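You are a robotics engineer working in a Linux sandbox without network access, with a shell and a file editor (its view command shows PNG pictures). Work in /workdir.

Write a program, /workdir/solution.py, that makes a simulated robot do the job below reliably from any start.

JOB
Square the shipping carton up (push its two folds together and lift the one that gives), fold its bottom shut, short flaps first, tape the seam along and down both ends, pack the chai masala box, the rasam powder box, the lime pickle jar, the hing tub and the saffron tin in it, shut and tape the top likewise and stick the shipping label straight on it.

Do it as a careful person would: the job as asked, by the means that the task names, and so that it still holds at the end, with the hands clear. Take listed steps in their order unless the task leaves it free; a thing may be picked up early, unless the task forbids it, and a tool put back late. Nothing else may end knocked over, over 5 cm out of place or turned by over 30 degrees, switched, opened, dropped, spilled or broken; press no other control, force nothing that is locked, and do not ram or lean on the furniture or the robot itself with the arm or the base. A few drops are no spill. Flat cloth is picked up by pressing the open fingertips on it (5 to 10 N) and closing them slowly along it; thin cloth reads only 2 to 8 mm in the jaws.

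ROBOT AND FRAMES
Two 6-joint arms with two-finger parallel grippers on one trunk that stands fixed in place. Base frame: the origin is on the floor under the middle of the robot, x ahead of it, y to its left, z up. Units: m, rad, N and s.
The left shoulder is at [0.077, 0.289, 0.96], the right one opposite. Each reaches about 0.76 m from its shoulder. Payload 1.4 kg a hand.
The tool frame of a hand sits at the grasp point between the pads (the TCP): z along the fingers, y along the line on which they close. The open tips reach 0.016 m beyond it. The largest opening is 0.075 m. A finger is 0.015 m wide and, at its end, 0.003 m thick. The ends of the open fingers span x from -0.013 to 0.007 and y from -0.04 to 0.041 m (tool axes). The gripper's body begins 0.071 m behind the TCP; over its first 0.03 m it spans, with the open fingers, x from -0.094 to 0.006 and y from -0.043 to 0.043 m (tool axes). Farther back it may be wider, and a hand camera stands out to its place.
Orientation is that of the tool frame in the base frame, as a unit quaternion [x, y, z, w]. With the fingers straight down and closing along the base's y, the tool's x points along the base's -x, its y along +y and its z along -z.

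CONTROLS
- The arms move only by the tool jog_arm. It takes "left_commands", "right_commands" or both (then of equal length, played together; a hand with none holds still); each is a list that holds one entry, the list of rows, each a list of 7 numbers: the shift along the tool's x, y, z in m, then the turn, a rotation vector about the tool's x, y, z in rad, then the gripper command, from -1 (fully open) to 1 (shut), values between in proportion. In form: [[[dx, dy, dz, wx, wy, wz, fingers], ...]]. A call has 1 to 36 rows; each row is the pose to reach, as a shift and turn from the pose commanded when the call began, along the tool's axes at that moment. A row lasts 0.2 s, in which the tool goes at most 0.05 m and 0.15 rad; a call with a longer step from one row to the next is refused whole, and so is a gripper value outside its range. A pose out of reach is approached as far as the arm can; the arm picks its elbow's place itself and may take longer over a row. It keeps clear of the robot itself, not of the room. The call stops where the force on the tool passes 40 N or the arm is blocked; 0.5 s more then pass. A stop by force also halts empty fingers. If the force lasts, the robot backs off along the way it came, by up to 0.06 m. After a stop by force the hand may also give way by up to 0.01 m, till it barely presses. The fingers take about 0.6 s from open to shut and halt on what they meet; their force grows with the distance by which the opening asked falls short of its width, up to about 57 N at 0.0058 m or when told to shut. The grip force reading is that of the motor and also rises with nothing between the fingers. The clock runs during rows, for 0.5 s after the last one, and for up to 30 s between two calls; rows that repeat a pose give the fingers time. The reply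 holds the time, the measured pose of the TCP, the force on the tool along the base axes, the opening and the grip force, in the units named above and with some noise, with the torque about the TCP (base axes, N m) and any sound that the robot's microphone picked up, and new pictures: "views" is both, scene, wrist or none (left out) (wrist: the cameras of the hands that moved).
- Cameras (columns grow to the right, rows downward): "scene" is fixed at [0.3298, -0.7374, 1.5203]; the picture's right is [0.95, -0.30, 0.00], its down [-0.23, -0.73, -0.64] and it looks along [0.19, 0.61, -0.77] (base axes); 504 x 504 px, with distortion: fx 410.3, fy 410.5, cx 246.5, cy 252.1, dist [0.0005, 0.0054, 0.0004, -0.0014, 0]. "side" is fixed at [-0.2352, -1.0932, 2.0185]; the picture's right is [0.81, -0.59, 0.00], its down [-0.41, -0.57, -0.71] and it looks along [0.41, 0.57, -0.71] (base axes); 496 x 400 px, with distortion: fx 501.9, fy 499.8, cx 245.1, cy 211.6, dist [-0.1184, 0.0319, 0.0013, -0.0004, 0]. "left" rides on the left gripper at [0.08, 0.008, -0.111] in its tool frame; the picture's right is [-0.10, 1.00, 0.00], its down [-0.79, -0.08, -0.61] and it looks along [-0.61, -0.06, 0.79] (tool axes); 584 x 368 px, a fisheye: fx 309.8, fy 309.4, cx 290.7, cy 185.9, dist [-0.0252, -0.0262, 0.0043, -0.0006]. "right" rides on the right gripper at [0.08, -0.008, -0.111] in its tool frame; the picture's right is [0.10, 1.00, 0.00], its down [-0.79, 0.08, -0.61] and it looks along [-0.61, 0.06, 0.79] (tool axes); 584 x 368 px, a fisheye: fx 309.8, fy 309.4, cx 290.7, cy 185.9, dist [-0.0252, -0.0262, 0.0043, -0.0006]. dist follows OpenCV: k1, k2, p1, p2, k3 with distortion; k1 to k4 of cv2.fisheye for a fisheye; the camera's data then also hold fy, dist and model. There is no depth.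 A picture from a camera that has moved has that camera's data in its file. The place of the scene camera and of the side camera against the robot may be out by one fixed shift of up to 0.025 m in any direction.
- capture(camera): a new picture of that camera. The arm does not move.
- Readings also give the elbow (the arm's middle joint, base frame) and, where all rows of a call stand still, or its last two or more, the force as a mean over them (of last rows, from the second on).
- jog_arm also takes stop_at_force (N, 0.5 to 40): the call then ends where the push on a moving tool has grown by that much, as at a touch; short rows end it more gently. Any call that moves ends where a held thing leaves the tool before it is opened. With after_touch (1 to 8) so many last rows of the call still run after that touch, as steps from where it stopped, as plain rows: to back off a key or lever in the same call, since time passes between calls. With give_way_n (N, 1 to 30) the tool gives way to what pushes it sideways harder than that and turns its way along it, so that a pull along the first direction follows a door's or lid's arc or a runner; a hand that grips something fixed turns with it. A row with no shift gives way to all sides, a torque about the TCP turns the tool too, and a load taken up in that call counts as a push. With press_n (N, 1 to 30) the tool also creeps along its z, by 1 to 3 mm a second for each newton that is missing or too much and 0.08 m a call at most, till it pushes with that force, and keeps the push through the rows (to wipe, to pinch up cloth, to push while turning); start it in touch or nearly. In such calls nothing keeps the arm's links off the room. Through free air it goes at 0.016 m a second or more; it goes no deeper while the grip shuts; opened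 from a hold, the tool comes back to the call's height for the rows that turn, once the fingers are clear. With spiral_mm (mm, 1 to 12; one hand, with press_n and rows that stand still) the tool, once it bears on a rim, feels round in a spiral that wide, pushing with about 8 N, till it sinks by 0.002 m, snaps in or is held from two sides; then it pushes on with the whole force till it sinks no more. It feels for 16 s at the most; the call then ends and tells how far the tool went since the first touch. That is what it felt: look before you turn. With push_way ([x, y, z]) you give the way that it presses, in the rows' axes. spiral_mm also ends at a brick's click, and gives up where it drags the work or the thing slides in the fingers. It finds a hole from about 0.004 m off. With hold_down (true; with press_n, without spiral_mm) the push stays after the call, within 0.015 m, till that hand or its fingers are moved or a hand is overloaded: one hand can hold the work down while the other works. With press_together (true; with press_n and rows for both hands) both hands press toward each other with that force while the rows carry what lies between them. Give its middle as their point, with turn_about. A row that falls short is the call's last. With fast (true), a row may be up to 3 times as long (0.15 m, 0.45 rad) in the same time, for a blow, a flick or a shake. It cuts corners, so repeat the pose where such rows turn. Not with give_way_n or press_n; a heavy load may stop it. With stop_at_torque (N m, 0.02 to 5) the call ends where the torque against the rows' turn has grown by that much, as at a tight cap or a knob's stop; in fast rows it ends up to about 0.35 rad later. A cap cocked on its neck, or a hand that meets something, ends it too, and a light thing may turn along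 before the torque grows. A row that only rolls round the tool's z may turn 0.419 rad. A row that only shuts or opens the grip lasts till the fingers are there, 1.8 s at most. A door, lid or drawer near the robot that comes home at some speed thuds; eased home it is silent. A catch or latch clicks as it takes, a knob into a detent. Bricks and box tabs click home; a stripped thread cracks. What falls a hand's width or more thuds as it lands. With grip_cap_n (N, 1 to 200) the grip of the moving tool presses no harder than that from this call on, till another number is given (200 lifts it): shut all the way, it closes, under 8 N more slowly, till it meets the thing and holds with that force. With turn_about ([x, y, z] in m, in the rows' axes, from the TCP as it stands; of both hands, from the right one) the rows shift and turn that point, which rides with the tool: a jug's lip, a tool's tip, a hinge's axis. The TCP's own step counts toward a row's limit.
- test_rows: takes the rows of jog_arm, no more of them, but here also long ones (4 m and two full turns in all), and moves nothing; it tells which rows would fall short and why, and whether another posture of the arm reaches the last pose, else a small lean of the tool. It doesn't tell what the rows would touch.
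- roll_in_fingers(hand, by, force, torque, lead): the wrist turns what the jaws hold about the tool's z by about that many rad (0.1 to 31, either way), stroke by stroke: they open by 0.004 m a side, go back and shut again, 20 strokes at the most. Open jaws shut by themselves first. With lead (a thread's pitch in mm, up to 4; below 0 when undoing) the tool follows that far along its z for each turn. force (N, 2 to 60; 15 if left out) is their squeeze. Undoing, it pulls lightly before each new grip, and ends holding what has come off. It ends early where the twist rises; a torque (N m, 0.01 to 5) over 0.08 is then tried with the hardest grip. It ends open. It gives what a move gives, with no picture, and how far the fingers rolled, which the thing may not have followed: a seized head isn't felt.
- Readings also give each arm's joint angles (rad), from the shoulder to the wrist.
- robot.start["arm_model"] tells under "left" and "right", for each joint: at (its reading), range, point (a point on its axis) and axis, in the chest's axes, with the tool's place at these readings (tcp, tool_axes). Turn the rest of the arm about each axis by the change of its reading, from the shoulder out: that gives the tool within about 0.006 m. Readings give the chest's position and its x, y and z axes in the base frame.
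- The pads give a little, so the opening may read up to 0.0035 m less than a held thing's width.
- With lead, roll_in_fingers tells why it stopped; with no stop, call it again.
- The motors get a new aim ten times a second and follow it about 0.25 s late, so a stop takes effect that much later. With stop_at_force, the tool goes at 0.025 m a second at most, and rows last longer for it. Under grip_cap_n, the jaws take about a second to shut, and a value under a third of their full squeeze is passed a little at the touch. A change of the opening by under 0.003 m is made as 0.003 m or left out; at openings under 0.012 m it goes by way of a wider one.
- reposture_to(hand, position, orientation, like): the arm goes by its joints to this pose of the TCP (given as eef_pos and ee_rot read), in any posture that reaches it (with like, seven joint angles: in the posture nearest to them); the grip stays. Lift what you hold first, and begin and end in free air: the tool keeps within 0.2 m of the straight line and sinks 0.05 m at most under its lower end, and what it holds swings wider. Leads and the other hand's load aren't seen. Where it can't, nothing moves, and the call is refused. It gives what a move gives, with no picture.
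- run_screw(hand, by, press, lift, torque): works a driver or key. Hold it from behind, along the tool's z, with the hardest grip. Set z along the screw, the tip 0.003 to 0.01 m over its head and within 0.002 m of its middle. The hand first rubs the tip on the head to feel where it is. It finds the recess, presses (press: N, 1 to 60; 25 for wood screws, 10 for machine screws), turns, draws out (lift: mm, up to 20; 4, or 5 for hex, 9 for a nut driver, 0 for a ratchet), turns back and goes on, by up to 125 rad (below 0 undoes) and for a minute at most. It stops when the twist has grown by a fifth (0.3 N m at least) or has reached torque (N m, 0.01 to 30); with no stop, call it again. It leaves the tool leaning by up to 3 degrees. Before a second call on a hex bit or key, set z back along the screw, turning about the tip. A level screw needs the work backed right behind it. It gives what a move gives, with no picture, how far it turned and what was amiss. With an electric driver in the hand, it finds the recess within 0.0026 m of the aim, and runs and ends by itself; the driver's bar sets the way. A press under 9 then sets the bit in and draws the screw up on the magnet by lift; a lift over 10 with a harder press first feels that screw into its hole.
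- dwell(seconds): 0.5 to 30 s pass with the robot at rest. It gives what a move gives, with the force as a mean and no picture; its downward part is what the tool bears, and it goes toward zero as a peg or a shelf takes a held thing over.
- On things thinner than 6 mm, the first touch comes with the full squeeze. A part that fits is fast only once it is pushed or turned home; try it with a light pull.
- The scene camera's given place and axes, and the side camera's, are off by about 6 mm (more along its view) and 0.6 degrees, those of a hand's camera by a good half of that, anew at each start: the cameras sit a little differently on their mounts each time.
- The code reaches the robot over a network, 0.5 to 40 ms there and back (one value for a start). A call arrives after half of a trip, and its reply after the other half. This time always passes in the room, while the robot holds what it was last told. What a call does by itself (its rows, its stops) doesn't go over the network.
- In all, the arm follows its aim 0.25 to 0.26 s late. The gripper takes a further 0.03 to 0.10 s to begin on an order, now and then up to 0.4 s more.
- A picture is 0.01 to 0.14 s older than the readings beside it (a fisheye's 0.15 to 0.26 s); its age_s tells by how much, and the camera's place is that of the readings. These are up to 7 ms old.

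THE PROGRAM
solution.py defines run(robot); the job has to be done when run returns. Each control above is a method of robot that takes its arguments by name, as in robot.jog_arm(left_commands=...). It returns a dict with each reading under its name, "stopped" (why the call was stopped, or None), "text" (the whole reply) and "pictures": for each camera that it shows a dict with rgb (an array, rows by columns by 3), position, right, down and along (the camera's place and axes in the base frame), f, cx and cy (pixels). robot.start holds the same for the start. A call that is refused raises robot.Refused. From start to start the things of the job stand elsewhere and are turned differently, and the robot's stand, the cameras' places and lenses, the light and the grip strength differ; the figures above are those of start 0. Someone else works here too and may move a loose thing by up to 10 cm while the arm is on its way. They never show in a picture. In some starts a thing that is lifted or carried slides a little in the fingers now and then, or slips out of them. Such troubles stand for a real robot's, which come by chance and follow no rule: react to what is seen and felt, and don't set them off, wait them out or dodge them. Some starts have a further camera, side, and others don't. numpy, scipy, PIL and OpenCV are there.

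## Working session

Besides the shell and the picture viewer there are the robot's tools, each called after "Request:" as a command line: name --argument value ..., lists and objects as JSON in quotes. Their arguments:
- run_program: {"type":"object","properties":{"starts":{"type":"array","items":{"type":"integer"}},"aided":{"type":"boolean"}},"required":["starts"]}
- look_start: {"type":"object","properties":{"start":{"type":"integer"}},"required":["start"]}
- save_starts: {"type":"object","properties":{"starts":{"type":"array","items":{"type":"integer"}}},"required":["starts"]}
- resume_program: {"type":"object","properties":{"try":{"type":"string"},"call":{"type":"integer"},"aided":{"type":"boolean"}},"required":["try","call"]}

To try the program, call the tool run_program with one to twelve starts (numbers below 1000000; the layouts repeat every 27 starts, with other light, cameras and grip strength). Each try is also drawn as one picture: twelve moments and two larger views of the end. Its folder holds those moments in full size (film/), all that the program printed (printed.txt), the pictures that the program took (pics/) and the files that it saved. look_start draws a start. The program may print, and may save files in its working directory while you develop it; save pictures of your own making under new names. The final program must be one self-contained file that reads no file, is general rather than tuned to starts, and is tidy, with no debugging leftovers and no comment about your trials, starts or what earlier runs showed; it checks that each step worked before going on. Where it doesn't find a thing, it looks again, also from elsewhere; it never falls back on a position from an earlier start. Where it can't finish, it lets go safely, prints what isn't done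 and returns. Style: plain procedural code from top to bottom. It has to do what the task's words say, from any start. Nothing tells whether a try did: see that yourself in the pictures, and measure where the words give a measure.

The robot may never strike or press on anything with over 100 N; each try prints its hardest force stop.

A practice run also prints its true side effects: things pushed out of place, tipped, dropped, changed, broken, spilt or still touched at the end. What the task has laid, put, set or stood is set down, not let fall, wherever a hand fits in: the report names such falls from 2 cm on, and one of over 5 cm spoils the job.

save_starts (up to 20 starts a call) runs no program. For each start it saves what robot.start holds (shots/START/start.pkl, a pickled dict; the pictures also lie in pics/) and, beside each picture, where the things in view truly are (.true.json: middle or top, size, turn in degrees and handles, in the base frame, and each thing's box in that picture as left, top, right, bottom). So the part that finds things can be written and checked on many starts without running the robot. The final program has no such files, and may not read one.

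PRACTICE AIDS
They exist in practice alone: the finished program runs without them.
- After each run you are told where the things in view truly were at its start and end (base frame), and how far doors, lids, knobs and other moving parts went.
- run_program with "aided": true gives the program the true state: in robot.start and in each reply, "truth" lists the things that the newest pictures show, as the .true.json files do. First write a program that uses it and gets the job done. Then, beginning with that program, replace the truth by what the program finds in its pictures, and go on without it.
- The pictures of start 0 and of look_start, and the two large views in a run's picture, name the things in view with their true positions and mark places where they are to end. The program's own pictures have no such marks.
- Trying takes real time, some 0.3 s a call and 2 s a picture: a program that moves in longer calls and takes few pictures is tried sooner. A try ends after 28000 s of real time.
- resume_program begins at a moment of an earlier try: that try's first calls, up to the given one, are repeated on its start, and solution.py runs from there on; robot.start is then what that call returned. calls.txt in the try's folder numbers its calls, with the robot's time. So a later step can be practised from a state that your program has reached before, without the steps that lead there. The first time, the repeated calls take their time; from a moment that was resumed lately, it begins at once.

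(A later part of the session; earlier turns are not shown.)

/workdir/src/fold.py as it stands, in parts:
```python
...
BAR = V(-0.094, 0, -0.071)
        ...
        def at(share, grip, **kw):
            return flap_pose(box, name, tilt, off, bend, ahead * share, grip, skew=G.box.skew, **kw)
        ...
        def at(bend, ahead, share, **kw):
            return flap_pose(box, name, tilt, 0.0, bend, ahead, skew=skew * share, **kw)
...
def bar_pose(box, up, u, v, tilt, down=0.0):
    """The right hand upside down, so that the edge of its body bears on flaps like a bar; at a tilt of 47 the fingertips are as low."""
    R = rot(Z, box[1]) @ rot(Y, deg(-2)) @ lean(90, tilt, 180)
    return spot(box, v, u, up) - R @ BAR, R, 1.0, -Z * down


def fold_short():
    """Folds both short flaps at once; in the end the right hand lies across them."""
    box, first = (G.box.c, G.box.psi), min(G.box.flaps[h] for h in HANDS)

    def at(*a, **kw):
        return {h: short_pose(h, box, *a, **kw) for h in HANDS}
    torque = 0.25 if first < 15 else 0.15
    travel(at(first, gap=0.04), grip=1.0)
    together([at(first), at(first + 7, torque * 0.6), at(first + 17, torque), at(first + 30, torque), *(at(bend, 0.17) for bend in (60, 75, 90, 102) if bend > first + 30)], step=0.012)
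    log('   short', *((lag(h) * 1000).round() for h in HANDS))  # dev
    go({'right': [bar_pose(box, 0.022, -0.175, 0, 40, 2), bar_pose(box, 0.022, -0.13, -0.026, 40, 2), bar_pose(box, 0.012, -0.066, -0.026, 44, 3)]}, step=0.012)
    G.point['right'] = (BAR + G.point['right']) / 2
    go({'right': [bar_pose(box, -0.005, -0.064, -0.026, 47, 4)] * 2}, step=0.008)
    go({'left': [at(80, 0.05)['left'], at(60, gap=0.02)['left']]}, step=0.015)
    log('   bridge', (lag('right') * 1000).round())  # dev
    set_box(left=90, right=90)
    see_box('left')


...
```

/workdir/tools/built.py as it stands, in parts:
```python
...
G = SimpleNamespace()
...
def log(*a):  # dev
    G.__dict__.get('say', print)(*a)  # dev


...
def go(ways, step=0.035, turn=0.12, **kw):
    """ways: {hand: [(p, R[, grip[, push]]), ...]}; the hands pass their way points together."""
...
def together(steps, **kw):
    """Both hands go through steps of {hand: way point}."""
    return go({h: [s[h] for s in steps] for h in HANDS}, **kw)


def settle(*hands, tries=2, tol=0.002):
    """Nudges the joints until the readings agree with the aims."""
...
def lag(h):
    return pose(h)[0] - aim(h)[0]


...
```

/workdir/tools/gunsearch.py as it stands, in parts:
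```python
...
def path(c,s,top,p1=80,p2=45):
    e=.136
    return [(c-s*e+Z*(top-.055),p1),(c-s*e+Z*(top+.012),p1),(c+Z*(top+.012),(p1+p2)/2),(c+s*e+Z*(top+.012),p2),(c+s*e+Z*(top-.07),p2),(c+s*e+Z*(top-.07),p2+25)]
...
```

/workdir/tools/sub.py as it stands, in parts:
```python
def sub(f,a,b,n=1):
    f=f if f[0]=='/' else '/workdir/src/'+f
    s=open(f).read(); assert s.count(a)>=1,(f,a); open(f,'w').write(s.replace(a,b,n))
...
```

```bash
cd /workdir; for s in 1 12 5; do echo "=== $s"; sed -n '/== 3 /,$p' runs/082_start$s/log.txt | cut -c1-190; done
```

```text
=== 1
[143 231s] == 3 folding its bottom shut
[144 235s]      ~ backB=-6 [0.41, -0.156, 0.876] yaw -92
[145 238s]      ~ backB=-6 [0.411, -0.154, 0.876] yaw -92
[145 238s]    pinch right 0.0026 49.9 [ 4. -0. -4.]
[146 246s]      ~ backB=-6 leftW=93 rightB=25 [0.361, -0.134, 0.876] yaw -94
[148 251s]      ~ leftW=93 rightB=25 [0.361, -0.134, 0.876] yaw -94
[152 251s]    box [ 0.446 -0.136] -4 skew=2 right=18 1.00/0.98 err [1. 1.] 1 | backB=-6 leftW=93 rightB=25
[153 255s]      ~ backB=-6 leftW=93 rightB=25 [0.361, -0.134, 0.876] yaw -94
[154 258s]      ~ backB=-6 rightB=25 [0.367, -0.131, 0.876] yaw -91
[154 258s]    pinch left 0.0026 50.2 [11.  4.  2.]
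[155 266s]      ~ backB=-6 leftB=24 leftW=86 rightB=25 [0.364, -0.137, 0.876] yaw -86
[156 269s]      ~ leftB=24 leftW=86 rightB=25 [0.364, -0.137, 0.876] yaw -86
[160 269s]    box [ 0.45  -0.139] 3 skew=-4 left=22 1.00/0.98 err [ 1. -1.] -1 | backB=-6 leftB=24 leftW=86 rightB=25
[160 269s]    !! eased right 9 [ 0.458 -0.296  1.006]
[161 277s]      ~ backB=-6 leftB=24 leftW=86 rightB=25 [0.364, -0.137, 0.876] yaw -86
[162 281s]      ~ backB=-6 leftB=105 rightB=96 [0.367, -0.141, 0.876] yaw -87
[162 281s]    short [ 8.  0. -3.] [ 4. -2.  7.]
[163 284s]      ~ backB=-6 leftB=59 [0.342, -0.048, 0.876] yaw -92
[164 286s]      ~ backB=-6 leftB=59 rightB=89 [0.342, -0.048, 0.876] yaw -92
[165 287s]      ~ backB=-6 leftB=57 rightB=88 [0.342, -0.047, 0.876] yaw -91
[165 287s]    bridge [ 4. -4.  2.]
[166 292s]      ~ backB=-6 leftB=57 rightB=88 [0.336, -0.046, 0.876] yaw -88
[169 292s]    box [ 0.422 -0.046] 1 1.00/0.97 err [2. 2.] -1 | backB=-6 leftB=57 rightB=88
[171 299s]      ~ backB=-5 leftB=57 rightB=87 [0.335, -0.046, 0.877] yaw -87
[171 299s]    pinch far 0.0026 49.9 [ 3.  1. -7.]
[172 302s]      ~ backB=8 leftB=57 rightB=88 [0.3, -0.05, 0.872] yaw -82 tilt 88
[172 302s]    far 40 [-11.   6.   6.]
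[173 306s]      ~ backB=8 leftB=58 rightB=88 [0.298, -0.058, 0.873] yaw -82 tilt 87
[174 308s]      ~ backB=8 leftB=58 leftT=-12 rightB=88 [0.317, -0.075, 0.871] yaw -74 tilt 88
[175 308s]      ~ backB=8 leftB=58 leftT=-12 rightB=88 [0.317, -0.075, 0.871] yaw -73 tilt 88
[177 311s]      ~ backB=9 leftB=59 leftT=-12 rightB=88 [0.319, -0.077, 0.871] yaw -73 tilt 88
[178 313s]      ~ backB=9 leftB=59 rightB=88 [0.319, -0.034, 0.872] yaw -70 tilt 84
[179 315s]      ~ backB=9 leftB=60 rightB=88 [0.325, -0.032, 0.872] yaw -68 tilt 86
[179 315s]    far shut [-10.   7.  12.]
[180 320s]      ~ leftB=57 rightB=72 [0.325, -0.043, 0.876] yaw -66
[183 320s]    box [ 0.407 -0.013] 22 0.99/0.93 err [3. 1.] -2 | leftB=57 leftT=-12 rightB=72
[184 324s]      ~ backT=3 leftB=57 rightB=72 [0.338, -0.016, 0.876] yaw -60
[185 327s]      ~ leftB=57 rightB=73 [0.337, -0.016, 0.876] yaw -60
[186 331s]      ~ leftB=57 rightB=77 [0.337, -0.016, 0.875] yaw -63 tilt 89
[186 331s]    pinch near 0.0026 50.1 [10.  2. -5.]
[187 336s]      ~ backT=13 frontB=6 leftB=57 rightB=79 [0.368, -0.008, 0.893] yaw -70 tilt 97
[188 338s]      ~ backT=5 frontB=5 leftB=57 rightB=66 [0.331, 0.041, 0.885] yaw -74 tilt 93
[189 341s]      ~ backT=12 leftB=57 rightB=65 [0.334, 0.041, 0.876] yaw -73
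[190 345s]      ~ frontB=5 frontT=4 leftB=57 rightB=66 [0.342, 0.041, 0.876] yaw -74 tilt 91
[190 345s]    held [-0. -8. 28.]
[192 353s]      ~ frontB=5 frontT=4 leftB=57 rightB=66 [0.343, 0.041, 0.876] yaw -74 tilt 91
[195 353s]    box [0.425 0.064] 17 1.00/0.93 err [1. 0.] 2 | backT=12 frontB=5 frontT=4 leftB=57 rightB=66
[195 353s] TROUBLE the long flaps are not down
=== 12
[121 205s] == 3 folding its bottom shut
[122 209s]      ~ backB=-5 [0.399, -0.152, 0.876] yaw -92
[123 212s]    pinch right 0.0026 56.6 [ 4. -2.  0.]
[124 220s]      ~ backB=-5 leftW=93 rightB=24 [0.359, -0.142, 0.876] yaw -93
[126 224s]      ~ leftW=93 rightB=24 [0.359, -0.142, 0.876] yaw -93
[130 224s]    box [ 0.444 -0.141] -2 skew=2 right=21 0.99/0.96 err [-0.  2.] 1 | backB=-5 leftW=93 rightB=24
[131 228s]      ~ backB=-5 leftW=93 rightB=24 [0.359, -0.142, 0.876] yaw -93
[132 231s]      ~ backB=-5 rightB=24 [0.365, -0.141, 0.877] yaw -90
[132 231s]    pinch left 0.0026 57.2 [9. 4. 3.]
[133 238s]      ~ backB=-5 leftB=25 leftW=87 rightB=24 [0.365, -0.138, 0.876] yaw -87
[134 242s]      ~ leftB=25 leftW=87 rightB=24 [0.365, -0.138, 0.876] yaw -87
[138 242s]    box [ 0.45  -0.138] 3 skew=-4 left=17 0.99/0.96 err [-0.  1.] 0 | backB=-5 leftB=25 leftW=87 rightB=24
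[138 242s]    !! eased right 11 [ 0.458 -0.294  1.006]
[139 249s]      ~ backB=-5 leftB=25 leftW=87 rightB=24 [0.365, -0.138, 0.876] yaw -87
[140 253s]      ~ backB=-5 leftB=106 rightB=95 [0.368, -0.142, 0.876] yaw -88
[140 253s]    short [ 8.  2. -2.] [ 7. -3.  5.]
[141 256s]      ~ backB=-5 leftB=63 rightB=85 [0.345, -0.048, 0.876] yaw -93
[142 258s]      ~ backB=-5 leftB=63 rightB=89 [0.345, -0.047, 0.876] yaw -93
[143 259s]      ~ backB=-5 leftB=57 rightB=89 [0.346, -0.047, 0.876] yaw -93
[143 259s]    bridge [ 6. -4. -2.]
[144 264s]      ~ backB=-5 leftB=57 rightB=88 [0.339, -0.046, 0.876] yaw -89
[147 264s]    box [ 0.424 -0.046] -1 0.98/0.97 err [0. 2.] -2 | backB=-5 leftB=57 rightB=88
[149 271s]      ~ backB=-7 leftB=57 rightB=88 [0.339, -0.045, 0.876] yaw -89
[149 271s]    pinch far 0.0028 57.2 [ 2.  4. -8.]
[150 274s]      ~ backB=8 leftB=57 rightB=88 [0.311, -0.045, 0.872] yaw -85 tilt 86
[150 274s]    far 40 [-10.   8.  10.]
[151 278s]      ~ backB=8 leftB=58 leftT=-8 rightB=88 [0.307, -0.053, 0.872] yaw -85 tilt 84
[152 280s]      ~ backB=8 leftB=58 leftT=-25 rightB=88 [0.33, -0.078, 0.868] yaw -75 tilt 85
[153 280s]      ~ backB=8 leftB=58 leftT=-26 rightB=88 [0.33, -0.079, 0.868] yaw -75 tilt 84
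[154 281s]      ~ backB=9 leftB=59 leftT=-26 rightB=88 [0.33, -0.079, 0.868] yaw -75 tilt 84
[155 283s]      ~ backB=9 leftB=59 leftT=-26 rightB=88 [0.332, -0.08, 0.868] yaw -74 tilt 85
[156 285s]      ~ backB=9 leftB=60 rightB=88 [0.353, -0.069, 0.874] yaw -62 tilt 82
[157 287s]      ~ backB=9 leftB=60 rightB=88 [0.363, -0.066, 0.874] yaw -59 tilt 83
[157 287s]    far shut [-5. 12. 22.]
[158 292s]      ~ leftB=57 rightB=86 [0.361, -0.073, 0.873] yaw -59 tilt 89
[161 292s]    box [ 0.438 -0.028] 29 0.98/0.91 err [2. 3.] -2 | leftB=57 leftT=-26 rightB=86
[161 292s]    !! eased right 12 [0.476 0.017 0.968]
[162 296s]      ~ leftB=57 rightB=113 [0.401, -0.057, 0.875] yaw -50 tilt 89
[163 299s]      ~ leftB=57 rightB=118 [0.4, -0.058, 0.875] yaw -50 tilt 89
[164 302s]      ~ leftB=57 rightB=120 [0.397, -0.062, 0.874] yaw -55 tilt 89
[164 302s]    pinch near 0.0028 56.6 [13.  5. -3.]
[165 307s]      ~ frontB=8 frontT=12 leftB=58 leftT=-11 rightB=120 [0.419, -0.073, 0.894] yaw -63 tilt 96
[166 310s]      ~ frontT=12 leftB=57 leftT=-11 rightB=113 [0.427, -0.074, 0.875] yaw -64 tilt 89
[167 313s]      ~ frontT=12 leftB=57 leftT=-11 rightB=114 [0.427, -0.074, 0.875] yaw -64 tilt 89
[168 317s]    held [-38.  29. -58.]
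[168 317s]    !! eased right 9 [0.469 0.012 1.039]
[169 319s]      ~ frontT=12 leftB=44 leftT=-11 rightB=72 [0.428, -0.066, 0.875] yaw -64 tilt 89
[170 324s]      ~ frontT=12 leftB=44 leftT=-11 [0.428, -0.066, 0.875] yaw -64 tilt 89
[173 324s]    box [ 0.512 -0.022] 23 0.99/0.88 err [ 8. 11.] -3 | frontT=12 leftB=44 leftT=-11 rightB=72
[173 324s] == ckpt 4 call 173 12:54:42 cpu 14
[173 324s] == 4 taping the bottom
[180 337s]    gun at hover [-0.003  0.001  0.006] 0.9951 0.8628
[180 337s]      err gun [-4.  1.] -1 tilt 0
[184 342s]    gripped gun 0.0218 57
[187 353s]      ~ frontT=12 leftB=44 leftT=-11 rightB=72 [0.428, -0.066, 0.875] yaw -64 tilt 89
[189 355s]      gun tack true-model vuz [-0. -1. -3.] tilt 88 90 roller [  9. -99.  48.]
[190 358s]      ~ frontT=12 leftB=44 leftT=-11 rightB=116 [0.427, -0.067, 0.875] yaw -64 tilt 89
[190 358s]      gun tack pressed true-model vuz [-2. -1. -1.] tilt 79 80 roller [-42. -55. -23.]
[191 361s]      ~ frontT=12 leftB=44 leftT=-11 rightB=72 [0.427, -0.067, 0.875] yaw -64 tilt 89
[193 364s]      ~ frontT=12 leftB=44 leftT=-11 [0.427, -0.067, 0.875] yaw -64 tilt 89
[194 365s]      gun tack true-model vuz [ 0. -2. -3.] tilt 90 92 roller [  29. -100.   59.]
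[195 368s]      ~ frontT=12 leftB=44 leftT=-11 rightB=116 [0.429, -0.075, 0.875] yaw -63 tilt 89
[195 368s]      gun tack pressed true-model vuz [-2. -1. -1.] tilt 78 79 roller [-34. -57. -26.]
[196 371s]      ~ frontT=12 leftB=44 leftT=-11 rightB=72 [0.429, -0.076, 0.875] yaw -63 tilt 89
[199 374s]      gun tack true-model vuz [-1. -2. -4.] tilt 89 91 roller [ -0. -99.  55.]
[200 377s]      ~ frontT=12 leftB=44 leftT=-11 rightB=114 [0.429, -0.076, 0.875] yaw -63 tilt 89
[200 377s]      gun tack pressed true-model vuz [-2.  0. -1.] tilt 79 80 roller [-55. -57. -24.]
[201 380s]      ~ frontT=12 leftB=44 leftT=-11 rightB=72 [0.429, -0.076, 0.875] yaw -63 tilt 89
[203 383s]      ~ frontT=12 leftB=44 leftT=-11 [0.429, -0.076, 0.875] yaw -63 tilt 89
[204 384s]      gun tack true-model vuz [-0. -2. -2.] tilt 92 94 roller [  41. -102.   70.]
[205 387s]      ~ frontT=12 leftB=44 leftT=-11 rightB=114 [0.429, -0.076, 0.875] yaw -63 tilt 89
[205 387s]      gun tack pressed true-model vuz [-2. -0. -1.] tilt 79 80 roller [-19. -54. -24.]
[206 390s]      ~ frontT=12 leftB=44 leftT=-11 rightB=72 [0.429, -0.076, 0.875] yaw -63 tilt 89
[209 394s]      gun tack true-model vuz [-0. -2. -4.] tilt 88 90 roller [-17. -98.  47.]
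[210 397s]      ~ frontT=12 leftB=44 leftT=-11 rightB=112 [0.429, -0.076, 0.875] yaw -63 tilt 89
[210 397s]      gun tack pressed true-model vuz [-2. -1. -1.] tilt 79 81 roller [-63. -56. -21.]
[211 400s]      ~ frontT=12 leftB=44 leftT=-11 rightB=72 [0.429, -0.077, 0.875] yaw -63 tilt 89
[211 400s] TROUBLE the tape would not stick
=== 5
[111 192s] == 3 folding its bottom shut
[112 195s]      ~ backB=-6 [0.398, -0.151, 0.876] yaw -92
[113 199s]      ~ backB=-6 [0.4, -0.15, 0.876] yaw -92
[113 199s]    pinch right 0.0027 59.6 [ 4. -2. -1.]
[114 207s]      ~ backB=-6 rightB=25 [0.359, -0.141, 0.876] yaw -94
[116 212s]      ~ rightB=25 [0.359, -0.141, 0.876] yaw -94
[120 212s]    box [ 0.448 -0.14 ] -4 skew=2 right=23 1.00/0.98 err [2. 1.] 0 | backB=-6 rightB=25
[121 215s]      ~ backB=-6 rightB=25 [0.359, -0.141, 0.876] yaw -94
[122 218s]      ~ backB=-6 rightB=25 [0.36, -0.14, 0.877] yaw -93
[122 218s]    pinch left 0.0024 59 [ 9. -0. -4.]
[123 226s]      ~ backB=-6 leftB=24 leftW=86 rightB=25 [0.358, -0.145, 0.876] yaw -87
[124 230s]      ~ leftB=24 leftW=86 rightB=25 [0.358, -0.145, 0.876] yaw -87
[128 230s]    box [ 0.446 -0.144] 2 skew=-4 left=22 1.00/0.98 err [1. 0.] -1 | backB=-6 leftB=24 leftW=86 rightB=25
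[128 230s]    !! eased right 9 [ 0.452 -0.295  1.008]
[129 236s]      ~ backB=-6 leftB=24 leftW=86 rightB=25 [0.358, -0.145, 0.876] yaw -87
[130 240s]      ~ backB=-6 leftB=107 rightB=95 [0.362, -0.149, 0.876] yaw -88
[130 240s]    short [ 7. -0. -5.] [ 5. -2.  8.]
[131 243s]      ~ backB=-6 leftB=60 rightB=89 [0.341, -0.057, 0.876] yaw -92
[132 244s]      ~ backB=-6 leftB=58 rightB=89 [0.341, -0.057, 0.876] yaw -92
[133 246s]      ~ backB=-6 leftB=57 rightB=88 [0.341, -0.056, 0.876] yaw -92
[133 246s]    bridge [ 6. -4.  3.]
[134 250s]      ~ backB=-6 leftB=57 rightB=87 [0.337, -0.054, 0.876] yaw -89
[137 250s]    box [ 0.424 -0.051] 0 0.99/0.96 err [1. 3.] -1 | backB=-6 leftB=57 rightB=87
[139 257s]      ~ backB=-5 leftB=57 rightB=87 [0.336, -0.054, 0.876] yaw -89
[139 257s]    pinch far 0.0027 59.2 [ 2.  1. -6.]
[140 260s]      ~ backB=8 leftB=58 rightB=86 [0.311, -0.056, 0.872] yaw -84 tilt 86
[140 260s]    far 40 [-6.  6. 13.]
[141 264s]      ~ backB=8 leftB=58 leftT=-4 rightB=87 [0.308, -0.065, 0.872] yaw -84 tilt 84
[142 266s]      ~ backB=8 leftB=58 leftT=-15 rightB=87 [0.329, -0.082, 0.87] yaw -74 tilt 83
[143 267s]      ~ backB=8 leftB=59 leftT=-15 rightB=88 [0.329, -0.083, 0.87] yaw -74 tilt 83
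[144 268s]      ~ backB=9 leftB=59 leftT=-16 rightB=88 [0.33, -0.083, 0.87] yaw -74 tilt 83
[145 269s]      ~ backB=9 leftB=59 leftT=-14 rightB=88 [0.333, -0.084, 0.87] yaw -73 tilt 85
[146 271s]      ~ backB=9 leftB=60 rightB=88 [0.331, -0.039, 0.871] yaw -71 tilt 81
[147 273s]      ~ backB=9 leftB=60 rightB=88 [0.339, -0.038, 0.87] yaw -69 tilt 82
[147 273s]    far shut [ 1. -2. 12.]
[148 278s]      ~ leftB=57 rightB=71 [0.335, -0.04, 0.876] yaw -65
[151 278s]    box [ 0.449 -0.013] -55 0.96/0.88 err [34. -8.] -80 | leftB=57 leftT=-14 rightB=71
[152 283s]      ~ leftB=57 rightB=91 [0.321, -0.003, 0.876] yaw -72
[152 283s]    !! eased left 20 [0.491 0.121 1.045]
[153 290s]      ~ backB=-38 leftB=57 rightB=91 [0.363, 0.032, 0.879] yaw -94 tilt 91
[153 290s]    !! eased left 20 [0.399 0.135 1.005]
[154 291s]    >> left hand out of reach, approached as far as the arm can: row 1 (row 1: joint 6 at its end (1 is at 
[154 291s]      ~ backB=-37 leftB=57 rightB=91 [0.363, 0.032, 0.878] yaw -94
[156 293s]      ~ backB=8 leftB=57 rightB=93 [0.381, 0.053, 0.876] yaw -98
[157 294s]    pinch near 0.0132 59.1 [-15.  -3.  17.]
[157 294s]    !! eased left 17 [0.56  0.117 0.98 ]
[158 295s]    >> left hand out of reach, approached as far as the arm can: row 4 (row 4: joint 4, 6 at its end (1 is 
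[158 295s]      ~ backB=-18 leftB=57 rightB=93 [0.38, 0.053, 0.876] yaw -98
[160 302s]      ~ backB=-7 leftB=57 rightB=93 [0.378, 0.053, 0.876] yaw -97
[163 302s]    box [0.477 0.025] -19 near=-0 0.99/0.88 err [ 11. -15.] -12 | backB=-7 frontT=8 leftB=57 rightB=93
[163 302s]    !! eased left 20 [0.432 0.159 1.045]
[164 311s]    !! eased left 20 [0.431 0.159 1.033]
[165 312s]    >> left hand out of reach, approached as far as the arm can: row 1 (row 1: joint 6 at its end (1 is at 
[168 315s]    pinch near 0 45.5 [ 0. -0.  1.]
[168 315s]    !! eased left 14 [0.513 0.171 0.99 ]
[169 318s]      ~ backB=-7 leftB=57 rightB=93 [0.377, 0.053, 0.876] yaw -97
[170 325s]      ~ backB=-7 frontT=8 leftB=57 rightB=93 [0.377, 0.053, 0.876] yaw -97
[173 325s]    box [0.476 0.025] -19 near=2 0.99/0.88 err [ 13. -16.] -12 | backB=-7 frontT=8 leftB=57 rightB=93
[173 325s]    !! eased left 20 [0.435 0.157 1.045]
[174 334s]      ~ backB=-7 leftB=57 rightB=93 [0.377, 0.053, 0.876] yaw -97
[174 334s]    !! eased left 20 [0.434 0.157 1.033]
[175 335s]    >> left hand out of reach, approached as far as the arm can: row 1 (row 1: joint 6 at its end (1 is at 
[178 338s]    pinch near 0 45 [0. 0. 1.]
[178 338s]    !! eased left 13 [0.515 0.165 0.979]
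[180 349s]      ~ backB=-7 frontT=8 leftB=57 rightB=93 [0.377, 0.053, 0.876] yaw -97
[183 349s]    box [0.476 0.026] -18 near=2 0.99/0.88 err [ 13. -16.] -11 | backB=-7 frontT=8 leftB=57 rightB=93
[183 349s] TROUBLE the near flap could not be taken
```

```bash
cd /workdir && for s in 1 12 23; do echo "=== $s"; sed -n '/== 3 /,/== 4/p' runs/081_start$s/log.txt | cut -c1-170 | sed -n '12,40p'; done; grep -n -A32 "^def fold_short" runs/081_start1/solution.py | head -90
```

```text
=== 1
[138 244s]      ~ leftB=24 leftW=87 rightB=24 [0.366, -0.138, 0.876] yaw -86.0 tilt 90
[142 244s]    box [ 0.45  -0.139] 3 skew=-4 left=23 1.00/0.98 err [1. 0.] 0 | backB=-7 leftB=24 leftW=87 rightB=24
[142 244s]    !! eased right 9 [ 0.459 -0.294  1.006]
[143 252s]      ~ backB=-7 leftB=24 leftW=87 rightB=24 [0.366, -0.138, 0.876] yaw -86.0 tilt 90
[144 256s]      ~ backB=-7 leftB=109 leftW=88 rightB=96 [0.369, -0.139, 0.876] yaw -86.0 tilt 90
[144 256s]    short [ 7.  2. -7.] [ 4. -2.  7.]
[145 258s]      ~ backB=-7 leftB=56 leftW=87 rightB=49 [0.37, -0.138, 0.876] yaw -86.0 tilt 90
[146 265s]      ~ leftB=56 leftW=87 rightB=49 [0.37, -0.138, 0.876] yaw -86.0 tilt 90
[150 265s]    box [ 0.454 -0.136] 3 left=56 right=40 1.00/0.98 err [0. 1.] 0 | backB=-7 leftB=56 leftW=87 rightB=49
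[151 269s]      ~ backB=-7 backT=2 leftB=56 leftW=87 rightB=49 [0.37, -0.138, 0.876] yaw -86.0 tilt 90
[152 272s]      ~ backB=-6 leftB=55 leftW=86 rightB=49 [0.365, -0.138, 0.876] yaw -85.0 tilt 90
[152 272s]    pinch far 0.0026 50.2 [ 2. -1. -6.]
[153 272s]      ~ backB=-2 leftB=55 leftW=88 rightB=49 [0.364, -0.138, 0.876] yaw -85.0 tilt 90
[153 272s]    !! route right 0.003 [np.float64(0.117), np.float64(0.023)]
[155 286s]      ~ backT=3 leftB=80 leftW=92 rightB=79 [0.371, -0.156, 0.876] yaw -84.0 tilt 90
[155 286s]    bridge [-0.  8. 10.]
[156 289s]      ~ backB=18 frontT=15 leftB=82 leftW=90 rightB=81 [0.361, -0.161, 0.873] yaw -77.0 tilt 89
[156 289s]    far 40 [-1.  1.  4.]
[157 291s]      ~ backB=22 leftB=84 leftW=90 rightB=82 [0.368, -0.167, 0.878] yaw -77.0 tilt 87
[158 293s]      ~ backB=62 leftB=89 leftW=92 rightB=87 [0.394, -0.158, 0.876] yaw -74.0 tilt 90
[159 294s]      ~ backB=63 leftB=89 leftW=92 rightB=87 [0.395, -0.158, 0.877] yaw -74.0 tilt 90
[161 297s]      ~ backB=66 leftB=89 leftW=92 rightB=88 [0.399, -0.157, 0.878] yaw -74.0 tilt 90
[162 299s]      ~ backB=70 leftB=89 leftW=92 rightB=88 [0.401, -0.157, 0.877] yaw -73.0 tilt 90
[163 300s]      ~ backB=84 leftB=90 leftW=92 rightB=98 [0.407, -0.159, 0.877] yaw -73.0 tilt 90
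[163 300s]    far shut [-4. -4. -9.]
[164 305s]      ~ backB=86 backT=6 leftB=90 leftW=92 rightB=101 [0.408, -0.159, 0.876] yaw -72.0 tilt 90
[167 305s]    box [ 0.485 -0.128] 17 0.93/0.97 err [-3.  4.] -1 | backB=86 backT=6 leftB=90 leftW=92 rightB=101
[168 310s]      ~ backB=86 backT=6 leftB=90 leftW=92 rightB=102 [0.408, -0.159, 0.876] yaw -72.0 tilt 90
[169 313s]      ~ backB=87 leftB=90 leftW=92 rightB=104 [0.408, -0.159, 0.876] yaw -72.0 tilt 90
=== 12
[131 242s]      ~ leftB=24 leftW=86 rightB=24 [0.364, -0.14, 0.876] yaw -87.0 tilt 90
[135 242s]    box [ 0.45 -0.14] 4 skew=-4 left=17 0.99/0.96 err [-0. -0.] 1 | backB=-7 leftB=24 leftW=86 rightB=24
[135 242s]    !! eased right 12 [ 0.459 -0.297  1.006]
[136 249s]      ~ backB=-7 leftB=24 leftW=86 rightB=24 [0.364, -0.14, 0.876] yaw -87.0 tilt 90
[137 253s]      ~ backB=-7 leftB=103 leftW=88 rightB=95 [0.368, -0.145, 0.876] yaw -88.0 tilt 90
[137 253s]    short [ 8.  2. -1.] [ 6. -3.  6.]
[138 255s]      ~ backB=-7 leftB=53 leftW=87 rightB=49 [0.368, -0.143, 0.876] yaw -87.0 tilt 90
[139 263s]      ~ leftB=53 leftW=87 rightB=49 [0.368, -0.143, 0.876] yaw -87.0 tilt 90
[144 264s]    box [ 0.452 -0.142] 3 left=47 right=47 0.99/0.96 err [-1.  1.] 0 | backB=-7 leftB=53 leftW=87 rightB=49
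[145 268s]      ~ backB=-7 backT=2 leftB=53 leftW=87 rightB=49 [0.368, -0.143, 0.876] yaw -87.0 tilt 90
[146 271s]      ~ backB=-6 leftB=52 leftW=86 rightB=49 [0.368, -0.144, 0.876] yaw -86.0 tilt 90
[146 271s]    pinch far 0.0028 57.2 [ 3. -0. -7.]
[147 272s]      ~ backB=-2 leftB=52 leftW=87 rightB=49 [0.364, -0.141, 0.876] yaw -86.0 tilt 90
[147 272s]    !! route right 0.004 [np.float64(0.117), np.float64(0.022)]
[149 286s]      ~ leftB=76 leftW=92 rightB=80 [0.37, -0.162, 0.876] yaw -85.0 tilt 90
[149 286s]    bridge [ 1.  6. 12.]
[150 288s]      ~ backB=17 frontT=16 leftB=79 leftW=89 rightB=83 [0.359, -0.165, 0.873] yaw -77.0 tilt 89
[150 288s]    far 40 [-4.  3.  4.]
[151 291s]    >> the right forearm leant on something, up to 5 N
[151 291s]      ~ backB=20 leftB=80 leftW=89 rightB=84 [0.369, -0.173, 0.88] yaw -78.0 tilt 85
[152 293s]      ~ backB=28 leftB=83 leftW=89 rightB=86 [0.378, -0.173, 0.879] yaw -73.0 tilt 89
[153 294s]      ~ backB=63 leftB=88 leftW=89 rightB=89 [0.402, -0.163, 0.879] yaw -72.0 tilt 90
[154 295s]      ~ backB=64 leftB=88 leftW=89 rightB=89 [0.402, -0.163, 0.879] yaw -72.0 tilt 90
[155 296s]      ~ backB=66 leftB=88 leftW=89 rightB=89 [0.404, -0.163, 0.88] yaw -72.0 tilt 90
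[156 299s]      ~ backB=69 leftB=88 leftW=89 rightB=89 [0.406, -0.164, 0.877] yaw -72.0 tilt 90
[157 300s]      ~ backB=83 leftB=89 leftW=89 rightB=96 [0.412, -0.165, 0.877] yaw -70.0 tilt 90
[157 300s]    far shut [-1. -3. -8.]
[158 305s]      ~ backB=85 leftB=89 leftW=89 rightB=101 [0.412, -0.165, 0.876] yaw -70.0 tilt 90
[161 305s]    box [ 0.495 -0.141] 18 0.97/0.96 err [ 3. -3.] -2 | backB=85 backT=6 leftB=89 leftW=89 rightB=101
=== 23
[139 243s]      ~ leftB=24 leftW=88 rightB=24 [0.361, -0.141, 0.876] yaw -89.0 tilt 90
[143 243s]    box [ 0.443 -0.145] 1 skew=-3 left=23 1.00/0.98 err [-1.  1.] 0 | backB=-8 leftB=24 leftW=88 rightB=24
[144 250s]      ~ backB=-8 leftB=24 leftW=88 rightB=24 [0.361, -0.141, 0.876] yaw -89.0 tilt 90
[145 253s]      ~ backB=-8 leftB=108 leftW=88 rightB=96 [0.364, -0.144, 0.876] yaw -89.0 tilt 90
[145 253s]    short [ 2.  2. -6.] [ 5. -4.  9.]
[146 255s]      ~ backB=-8 leftB=55 leftW=88 rightB=49 [0.365, -0.143, 0.876] yaw -89.0 tilt 90
[147 262s]      ~ leftB=55 leftW=88 rightB=49 [0.365, -0.143, 0.876] yaw -89.0 tilt 90
[151 262s]    box [ 0.445 -0.145] 1 left=49 right=47 1.00/0.97 err [-3.  1.] 0 | backB=-8 leftB=55 leftW=88 rightB=49
[152 266s]      ~ backB=-8 backT=2 leftB=55 leftW=88 rightB=49 [0.365, -0.143, 0.876] yaw -89.0 tilt 90
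[153 269s]      ~ backB=-6 leftB=55 leftW=88 rightB=49 [0.362, -0.143, 0.877] yaw -89.0 tilt 90
[153 269s]    pinch far 0.0027 57.6 [  0.   2. -12.]
[154 269s]      ~ backB=-3 leftB=55 leftW=88 rightB=49 [0.356, -0.14, 0.876] yaw -89.0 tilt 90
[154 269s]    !! route right 0.005 [np.float64(0.117), np.float64(0.023)]
[155 278s]      ~ backB=-2 leftB=55 leftW=88 rightB=49 [0.356, -0.14, 0.876] yaw -89.0 tilt 90
[156 282s]      ~ leftB=83 leftW=92 rightB=85 [0.361, -0.162, 0.876] yaw -88.0 tilt 90
[156 282s]    bridge [-2.  7.  7.]
[157 285s]      ~ backB=44 frontT=3 leftB=89 leftW=92 rightB=91 [0.357, -0.161, 0.877] yaw -88.0 tilt 90
[157 285s]    far 40 [  2.  -3. -16.]
[158 287s]      ~ backB=44 leftB=89 leftW=92 rightB=85 [0.353, -0.159, 0.876] yaw -88.0 tilt 90
[159 289s]      ~ backB=62 leftB=89 leftW=92 rightB=87 [0.345, -0.148, 0.877] yaw -90.0 tilt 90
[160 290s]      ~ backB=63 leftB=89 leftW=92 rightB=87 [0.345, -0.148, 0.877] yaw -90.0 tilt 90
[162 292s]      ~ backB=65 leftB=89 leftW=92 rightB=87 [0.346, -0.147, 0.876] yaw -90.0 tilt 90
[163 295s]      ~ backB=78 leftB=90 leftW=92 rightB=89 [0.349, -0.145, 0.877] yaw -90.0 tilt 90
[164 296s]      ~ backB=90 leftB=90 leftW=92 rightB=90 [0.35, -0.145, 0.876] yaw -90.0 tilt 90
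[164 296s]    far shut [-9.  0.  6.]
[165 301s]      ~ backB=90 backT=2 leftB=90 leftW=92 rightB=90 [0.351, -0.145, 0.876] yaw -90.0 tilt 90
[168 301s]    box [ 0.427 -0.14 ] -1 0.88/0.96 err [-6.  4.] -1 | backB=90 backT=2 leftB=90 leftW=92 rightB=90
[169 305s]      ~ backB=90 leftB=90 leftW=92 rightB=90 [0.351, -0.145, 0.876] yaw -90.0 tilt 90
[170 309s]      ~ backB=90 frontB=-2 leftB=90 leftW=92 rightB=90 [0.351, -0.145, 0.876] yaw -90.0 tilt 90
1670:def fold_short():
1671-    """Folds both short flaps at once; they spring back about half way."""
1672-    for _ in range(3):
1673-        box, first = (G.box.c, G.box.psi), min(G.box.flaps[h] for h in HANDS)
1674-
1675-        def at(*a, **kw):
1676-            return {h: short_pose(h, box, *a, **kw) for h in HANDS}
1677-        torque = 0.25 if first < 15 else 0.15
1678-        travel(at(first, gap=0.04), grip=1.0)
1679-        together([at(first), at(first + 7, torque * 0.6), at(first + 17, torque), at(first + 30, torque), *(at(bend, 0.2) for bend in (60, 75, 90, 103) if bend > first + 30)], step=0.012)
1680-        log('   short', *((lag(h) * 1000).round() for h in HANDS))  # dev
1681-        together([at(80, 0.05), at(60), at(45, gap=0.02)], step=0.015)
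1682-        set_box(left=52, right=52)
1683-        see_box(*HANDS, free=HANDS)
1684-        if min(G.box.flaps[h] for h in HANDS) > 35:
1685-            return
1686-    raise Trouble('the short flaps would not fold')
1687-
1688-
1689-def bar_pose(box, up, u, v, tilt, down=0.0):
1690-    """The right hand upside down, so that its fingertips and the corner of its body bear on flaps like a bar."""
1691-    R = rot(Z, box[1]) @ rot(Y, deg(-2)) @ lean(90, tilt, 180)
1692-    return spot(box, v, u, up) - R @ V(-0.013, 0, 0.016), R, 1.0, -Z * down
1693-
1694-
1695-def hold_pose(box, up, down=0.0):
1696-    """The left hand's open fingertips, one on each long flap."""
1697-    return (*tip(spot(box, 0, 0.085, up), rot(Z, box[1]) @ lean(-90, 54)), -1.0, -Z * down)
1698-
1699-
1700-def leave_flap():
1701-    p, R = aim('left')
1702-    go({'left': [(p, R, 0.65, 0 * Z), (p, R), (p, R), (p + rot(Z, G.box.psi) @ V(0, 0.06, 0.012), R)]}, step=0.012)
```

```bash
cd /workdir
python3 - <<'E'
import sys; sys.path.insert(0,'tools')
from sub import *
sub('src/fold.py',"""    go({'right': [bar_pose(box, 0.022, -0.175, 0, 40, 2), bar_pose(box, 0.022, -0.13, -0.026, 40, 2), bar_pose(box, 0.012, -0.066, -0.026, 44, 3)]}, step=0.012)
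    G.point['right'] = (BAR + G.point['right']) / 2
    go({'right': [bar_pose(box, -0.005, -0.064, -0.026, 47, 4)] * 2}, step=0.008)
    go({'left': [at(80, 0.05)['left'], at(60, gap=0.02)['left']]}, step=0.015)
""","""    go({'right': [at(80, 0.05)['right'], at(60)['right'], at(45, gap=0.02)['right'], bar_pose(box, 0.085, -0.19, -0.01, 44), bar_pose(box, 0.07, -0.085, -0.026, 47)]}, step=0.02)
    G.point['right'] = BAR
    settle('right')
    go({'right': [bar_pose(box, up, u, -0.026, 46, down) for up, u, down in ((0.045, -0.081, 0), (0.025, -0.072, 1.5), (0.005, -0.067, 2.5), (-0.006, -0.066, 3))]}, step=0.008)
    log('   bar', (lag('right') * 1000).round())  # dev
    G.point['right'] = (BAR + Z * 0.016) / 2
    together([{'left': e, 'right': bar_pose(box, -0.006, -0.066, -0.026, 46, down)} for e, down in ((at(92, 0.1)['left'], 4), (at(80)['left'], 5.5), (at(60, gap=0.02)['left'], 5.5))], step=0.012)
""")
E
cat tools/sub.py; cat tools/build.py; LAST=3 python3 tools/dry.py 5 2>&1 | tail -15
```

```text
def sub(f,a,b,n=1):
    f=f if f[0]=='/' else '/workdir/src/'+f
    s=open(f).read(); assert s.count(a)>=1,(f,a); open(f,'w').write(s.replace(a,b,n))
def cut(f,name,new):
    """replaces the top-level def name by new text"""
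    import re
    f='/workdir/src/'+f; s=open(f).read(); m=re.search(r'^def %s\(.*?(?=^\S|\Z)'%name,s,re.S|re.M); assert m,name
    m=re.search(r'^def %s\([^\n]*\n(?:(?:[ \t][^\n]*)?\n)*'%name,s,re.M)
    open(f,'w').write(s[:m.start()]+(new.strip('\n')+'\n\n\n' if new else '')+s[m.end():])
#!/usr/bin/env python
"""build.py final | build.py 'devrun args'  -> solution.py ; always writes tools/built.py (dev, importable)"""
import sys,re
ORDER='geo motion space vision calib things carton scene handling erect fold seal pack job'.split()
def join(dev):
    imports,body=[],[]
    for m in ORDER+['harness']*dev:
        out=[]
        for l in open(f'/workdir/src/{m}.py').read().split('\n'):
            if re.match(r'from (%s) import \*'%'|'.join(ORDER),l): continue
            if re.match(r'(import|from) \S+',l): imports.append(l); continue
            if l.rstrip().endswith('# dev') and not dev: continue
            out.append(l)
        body.append('\n'.join(out).strip('\n'))
    std=sorted({l for l in imports if re.match(r'(import|from) (math|re|types|itertools|pickle)',l)},key=lambda l:(l[0]=='f',l)); rest=sorted(set(imports)-set(std),key=lambda l:(l[0]=='f',l))
    head=open('/workdir/src/head.txt').read()
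    return re.sub(r'\n{4,}','\n\n\n',head+'\n'.join(std)+'\n\n'+'\n'.join(rest)+'\n\n'+'\n\n\n'.join(body)+'\n')
open('/workdir/tools/built.py','w').write(join(True))
if len(sys.argv)>1:
    open('/workdir/solution.py','w').write(join(False) if sys.argv[1]=='final' else join(True)+f'def run(robot):\n    devrun(robot,{sys.argv[1]})\n')
5 [ 0.47 -0.2 ] [ 0.44 -0.14] 213s |  | eased 3:fold_short/r=5
         clear 0.029041430962550404 0.04069046568438946Traceback (most recent call last):
  File "<stdin>", line 3, in <module>
  File "/workdir/tools/sub.py", line 3, in sub
    s=open(f).read(); assert s.count(a)>=1,(f,a); open(f,'w').write(s.replace(a,b,n))
      ~~~~^^^
FileNotFoundError: [Errno 2] No such file or directory: '/workdir/src/src/fold.py'
```

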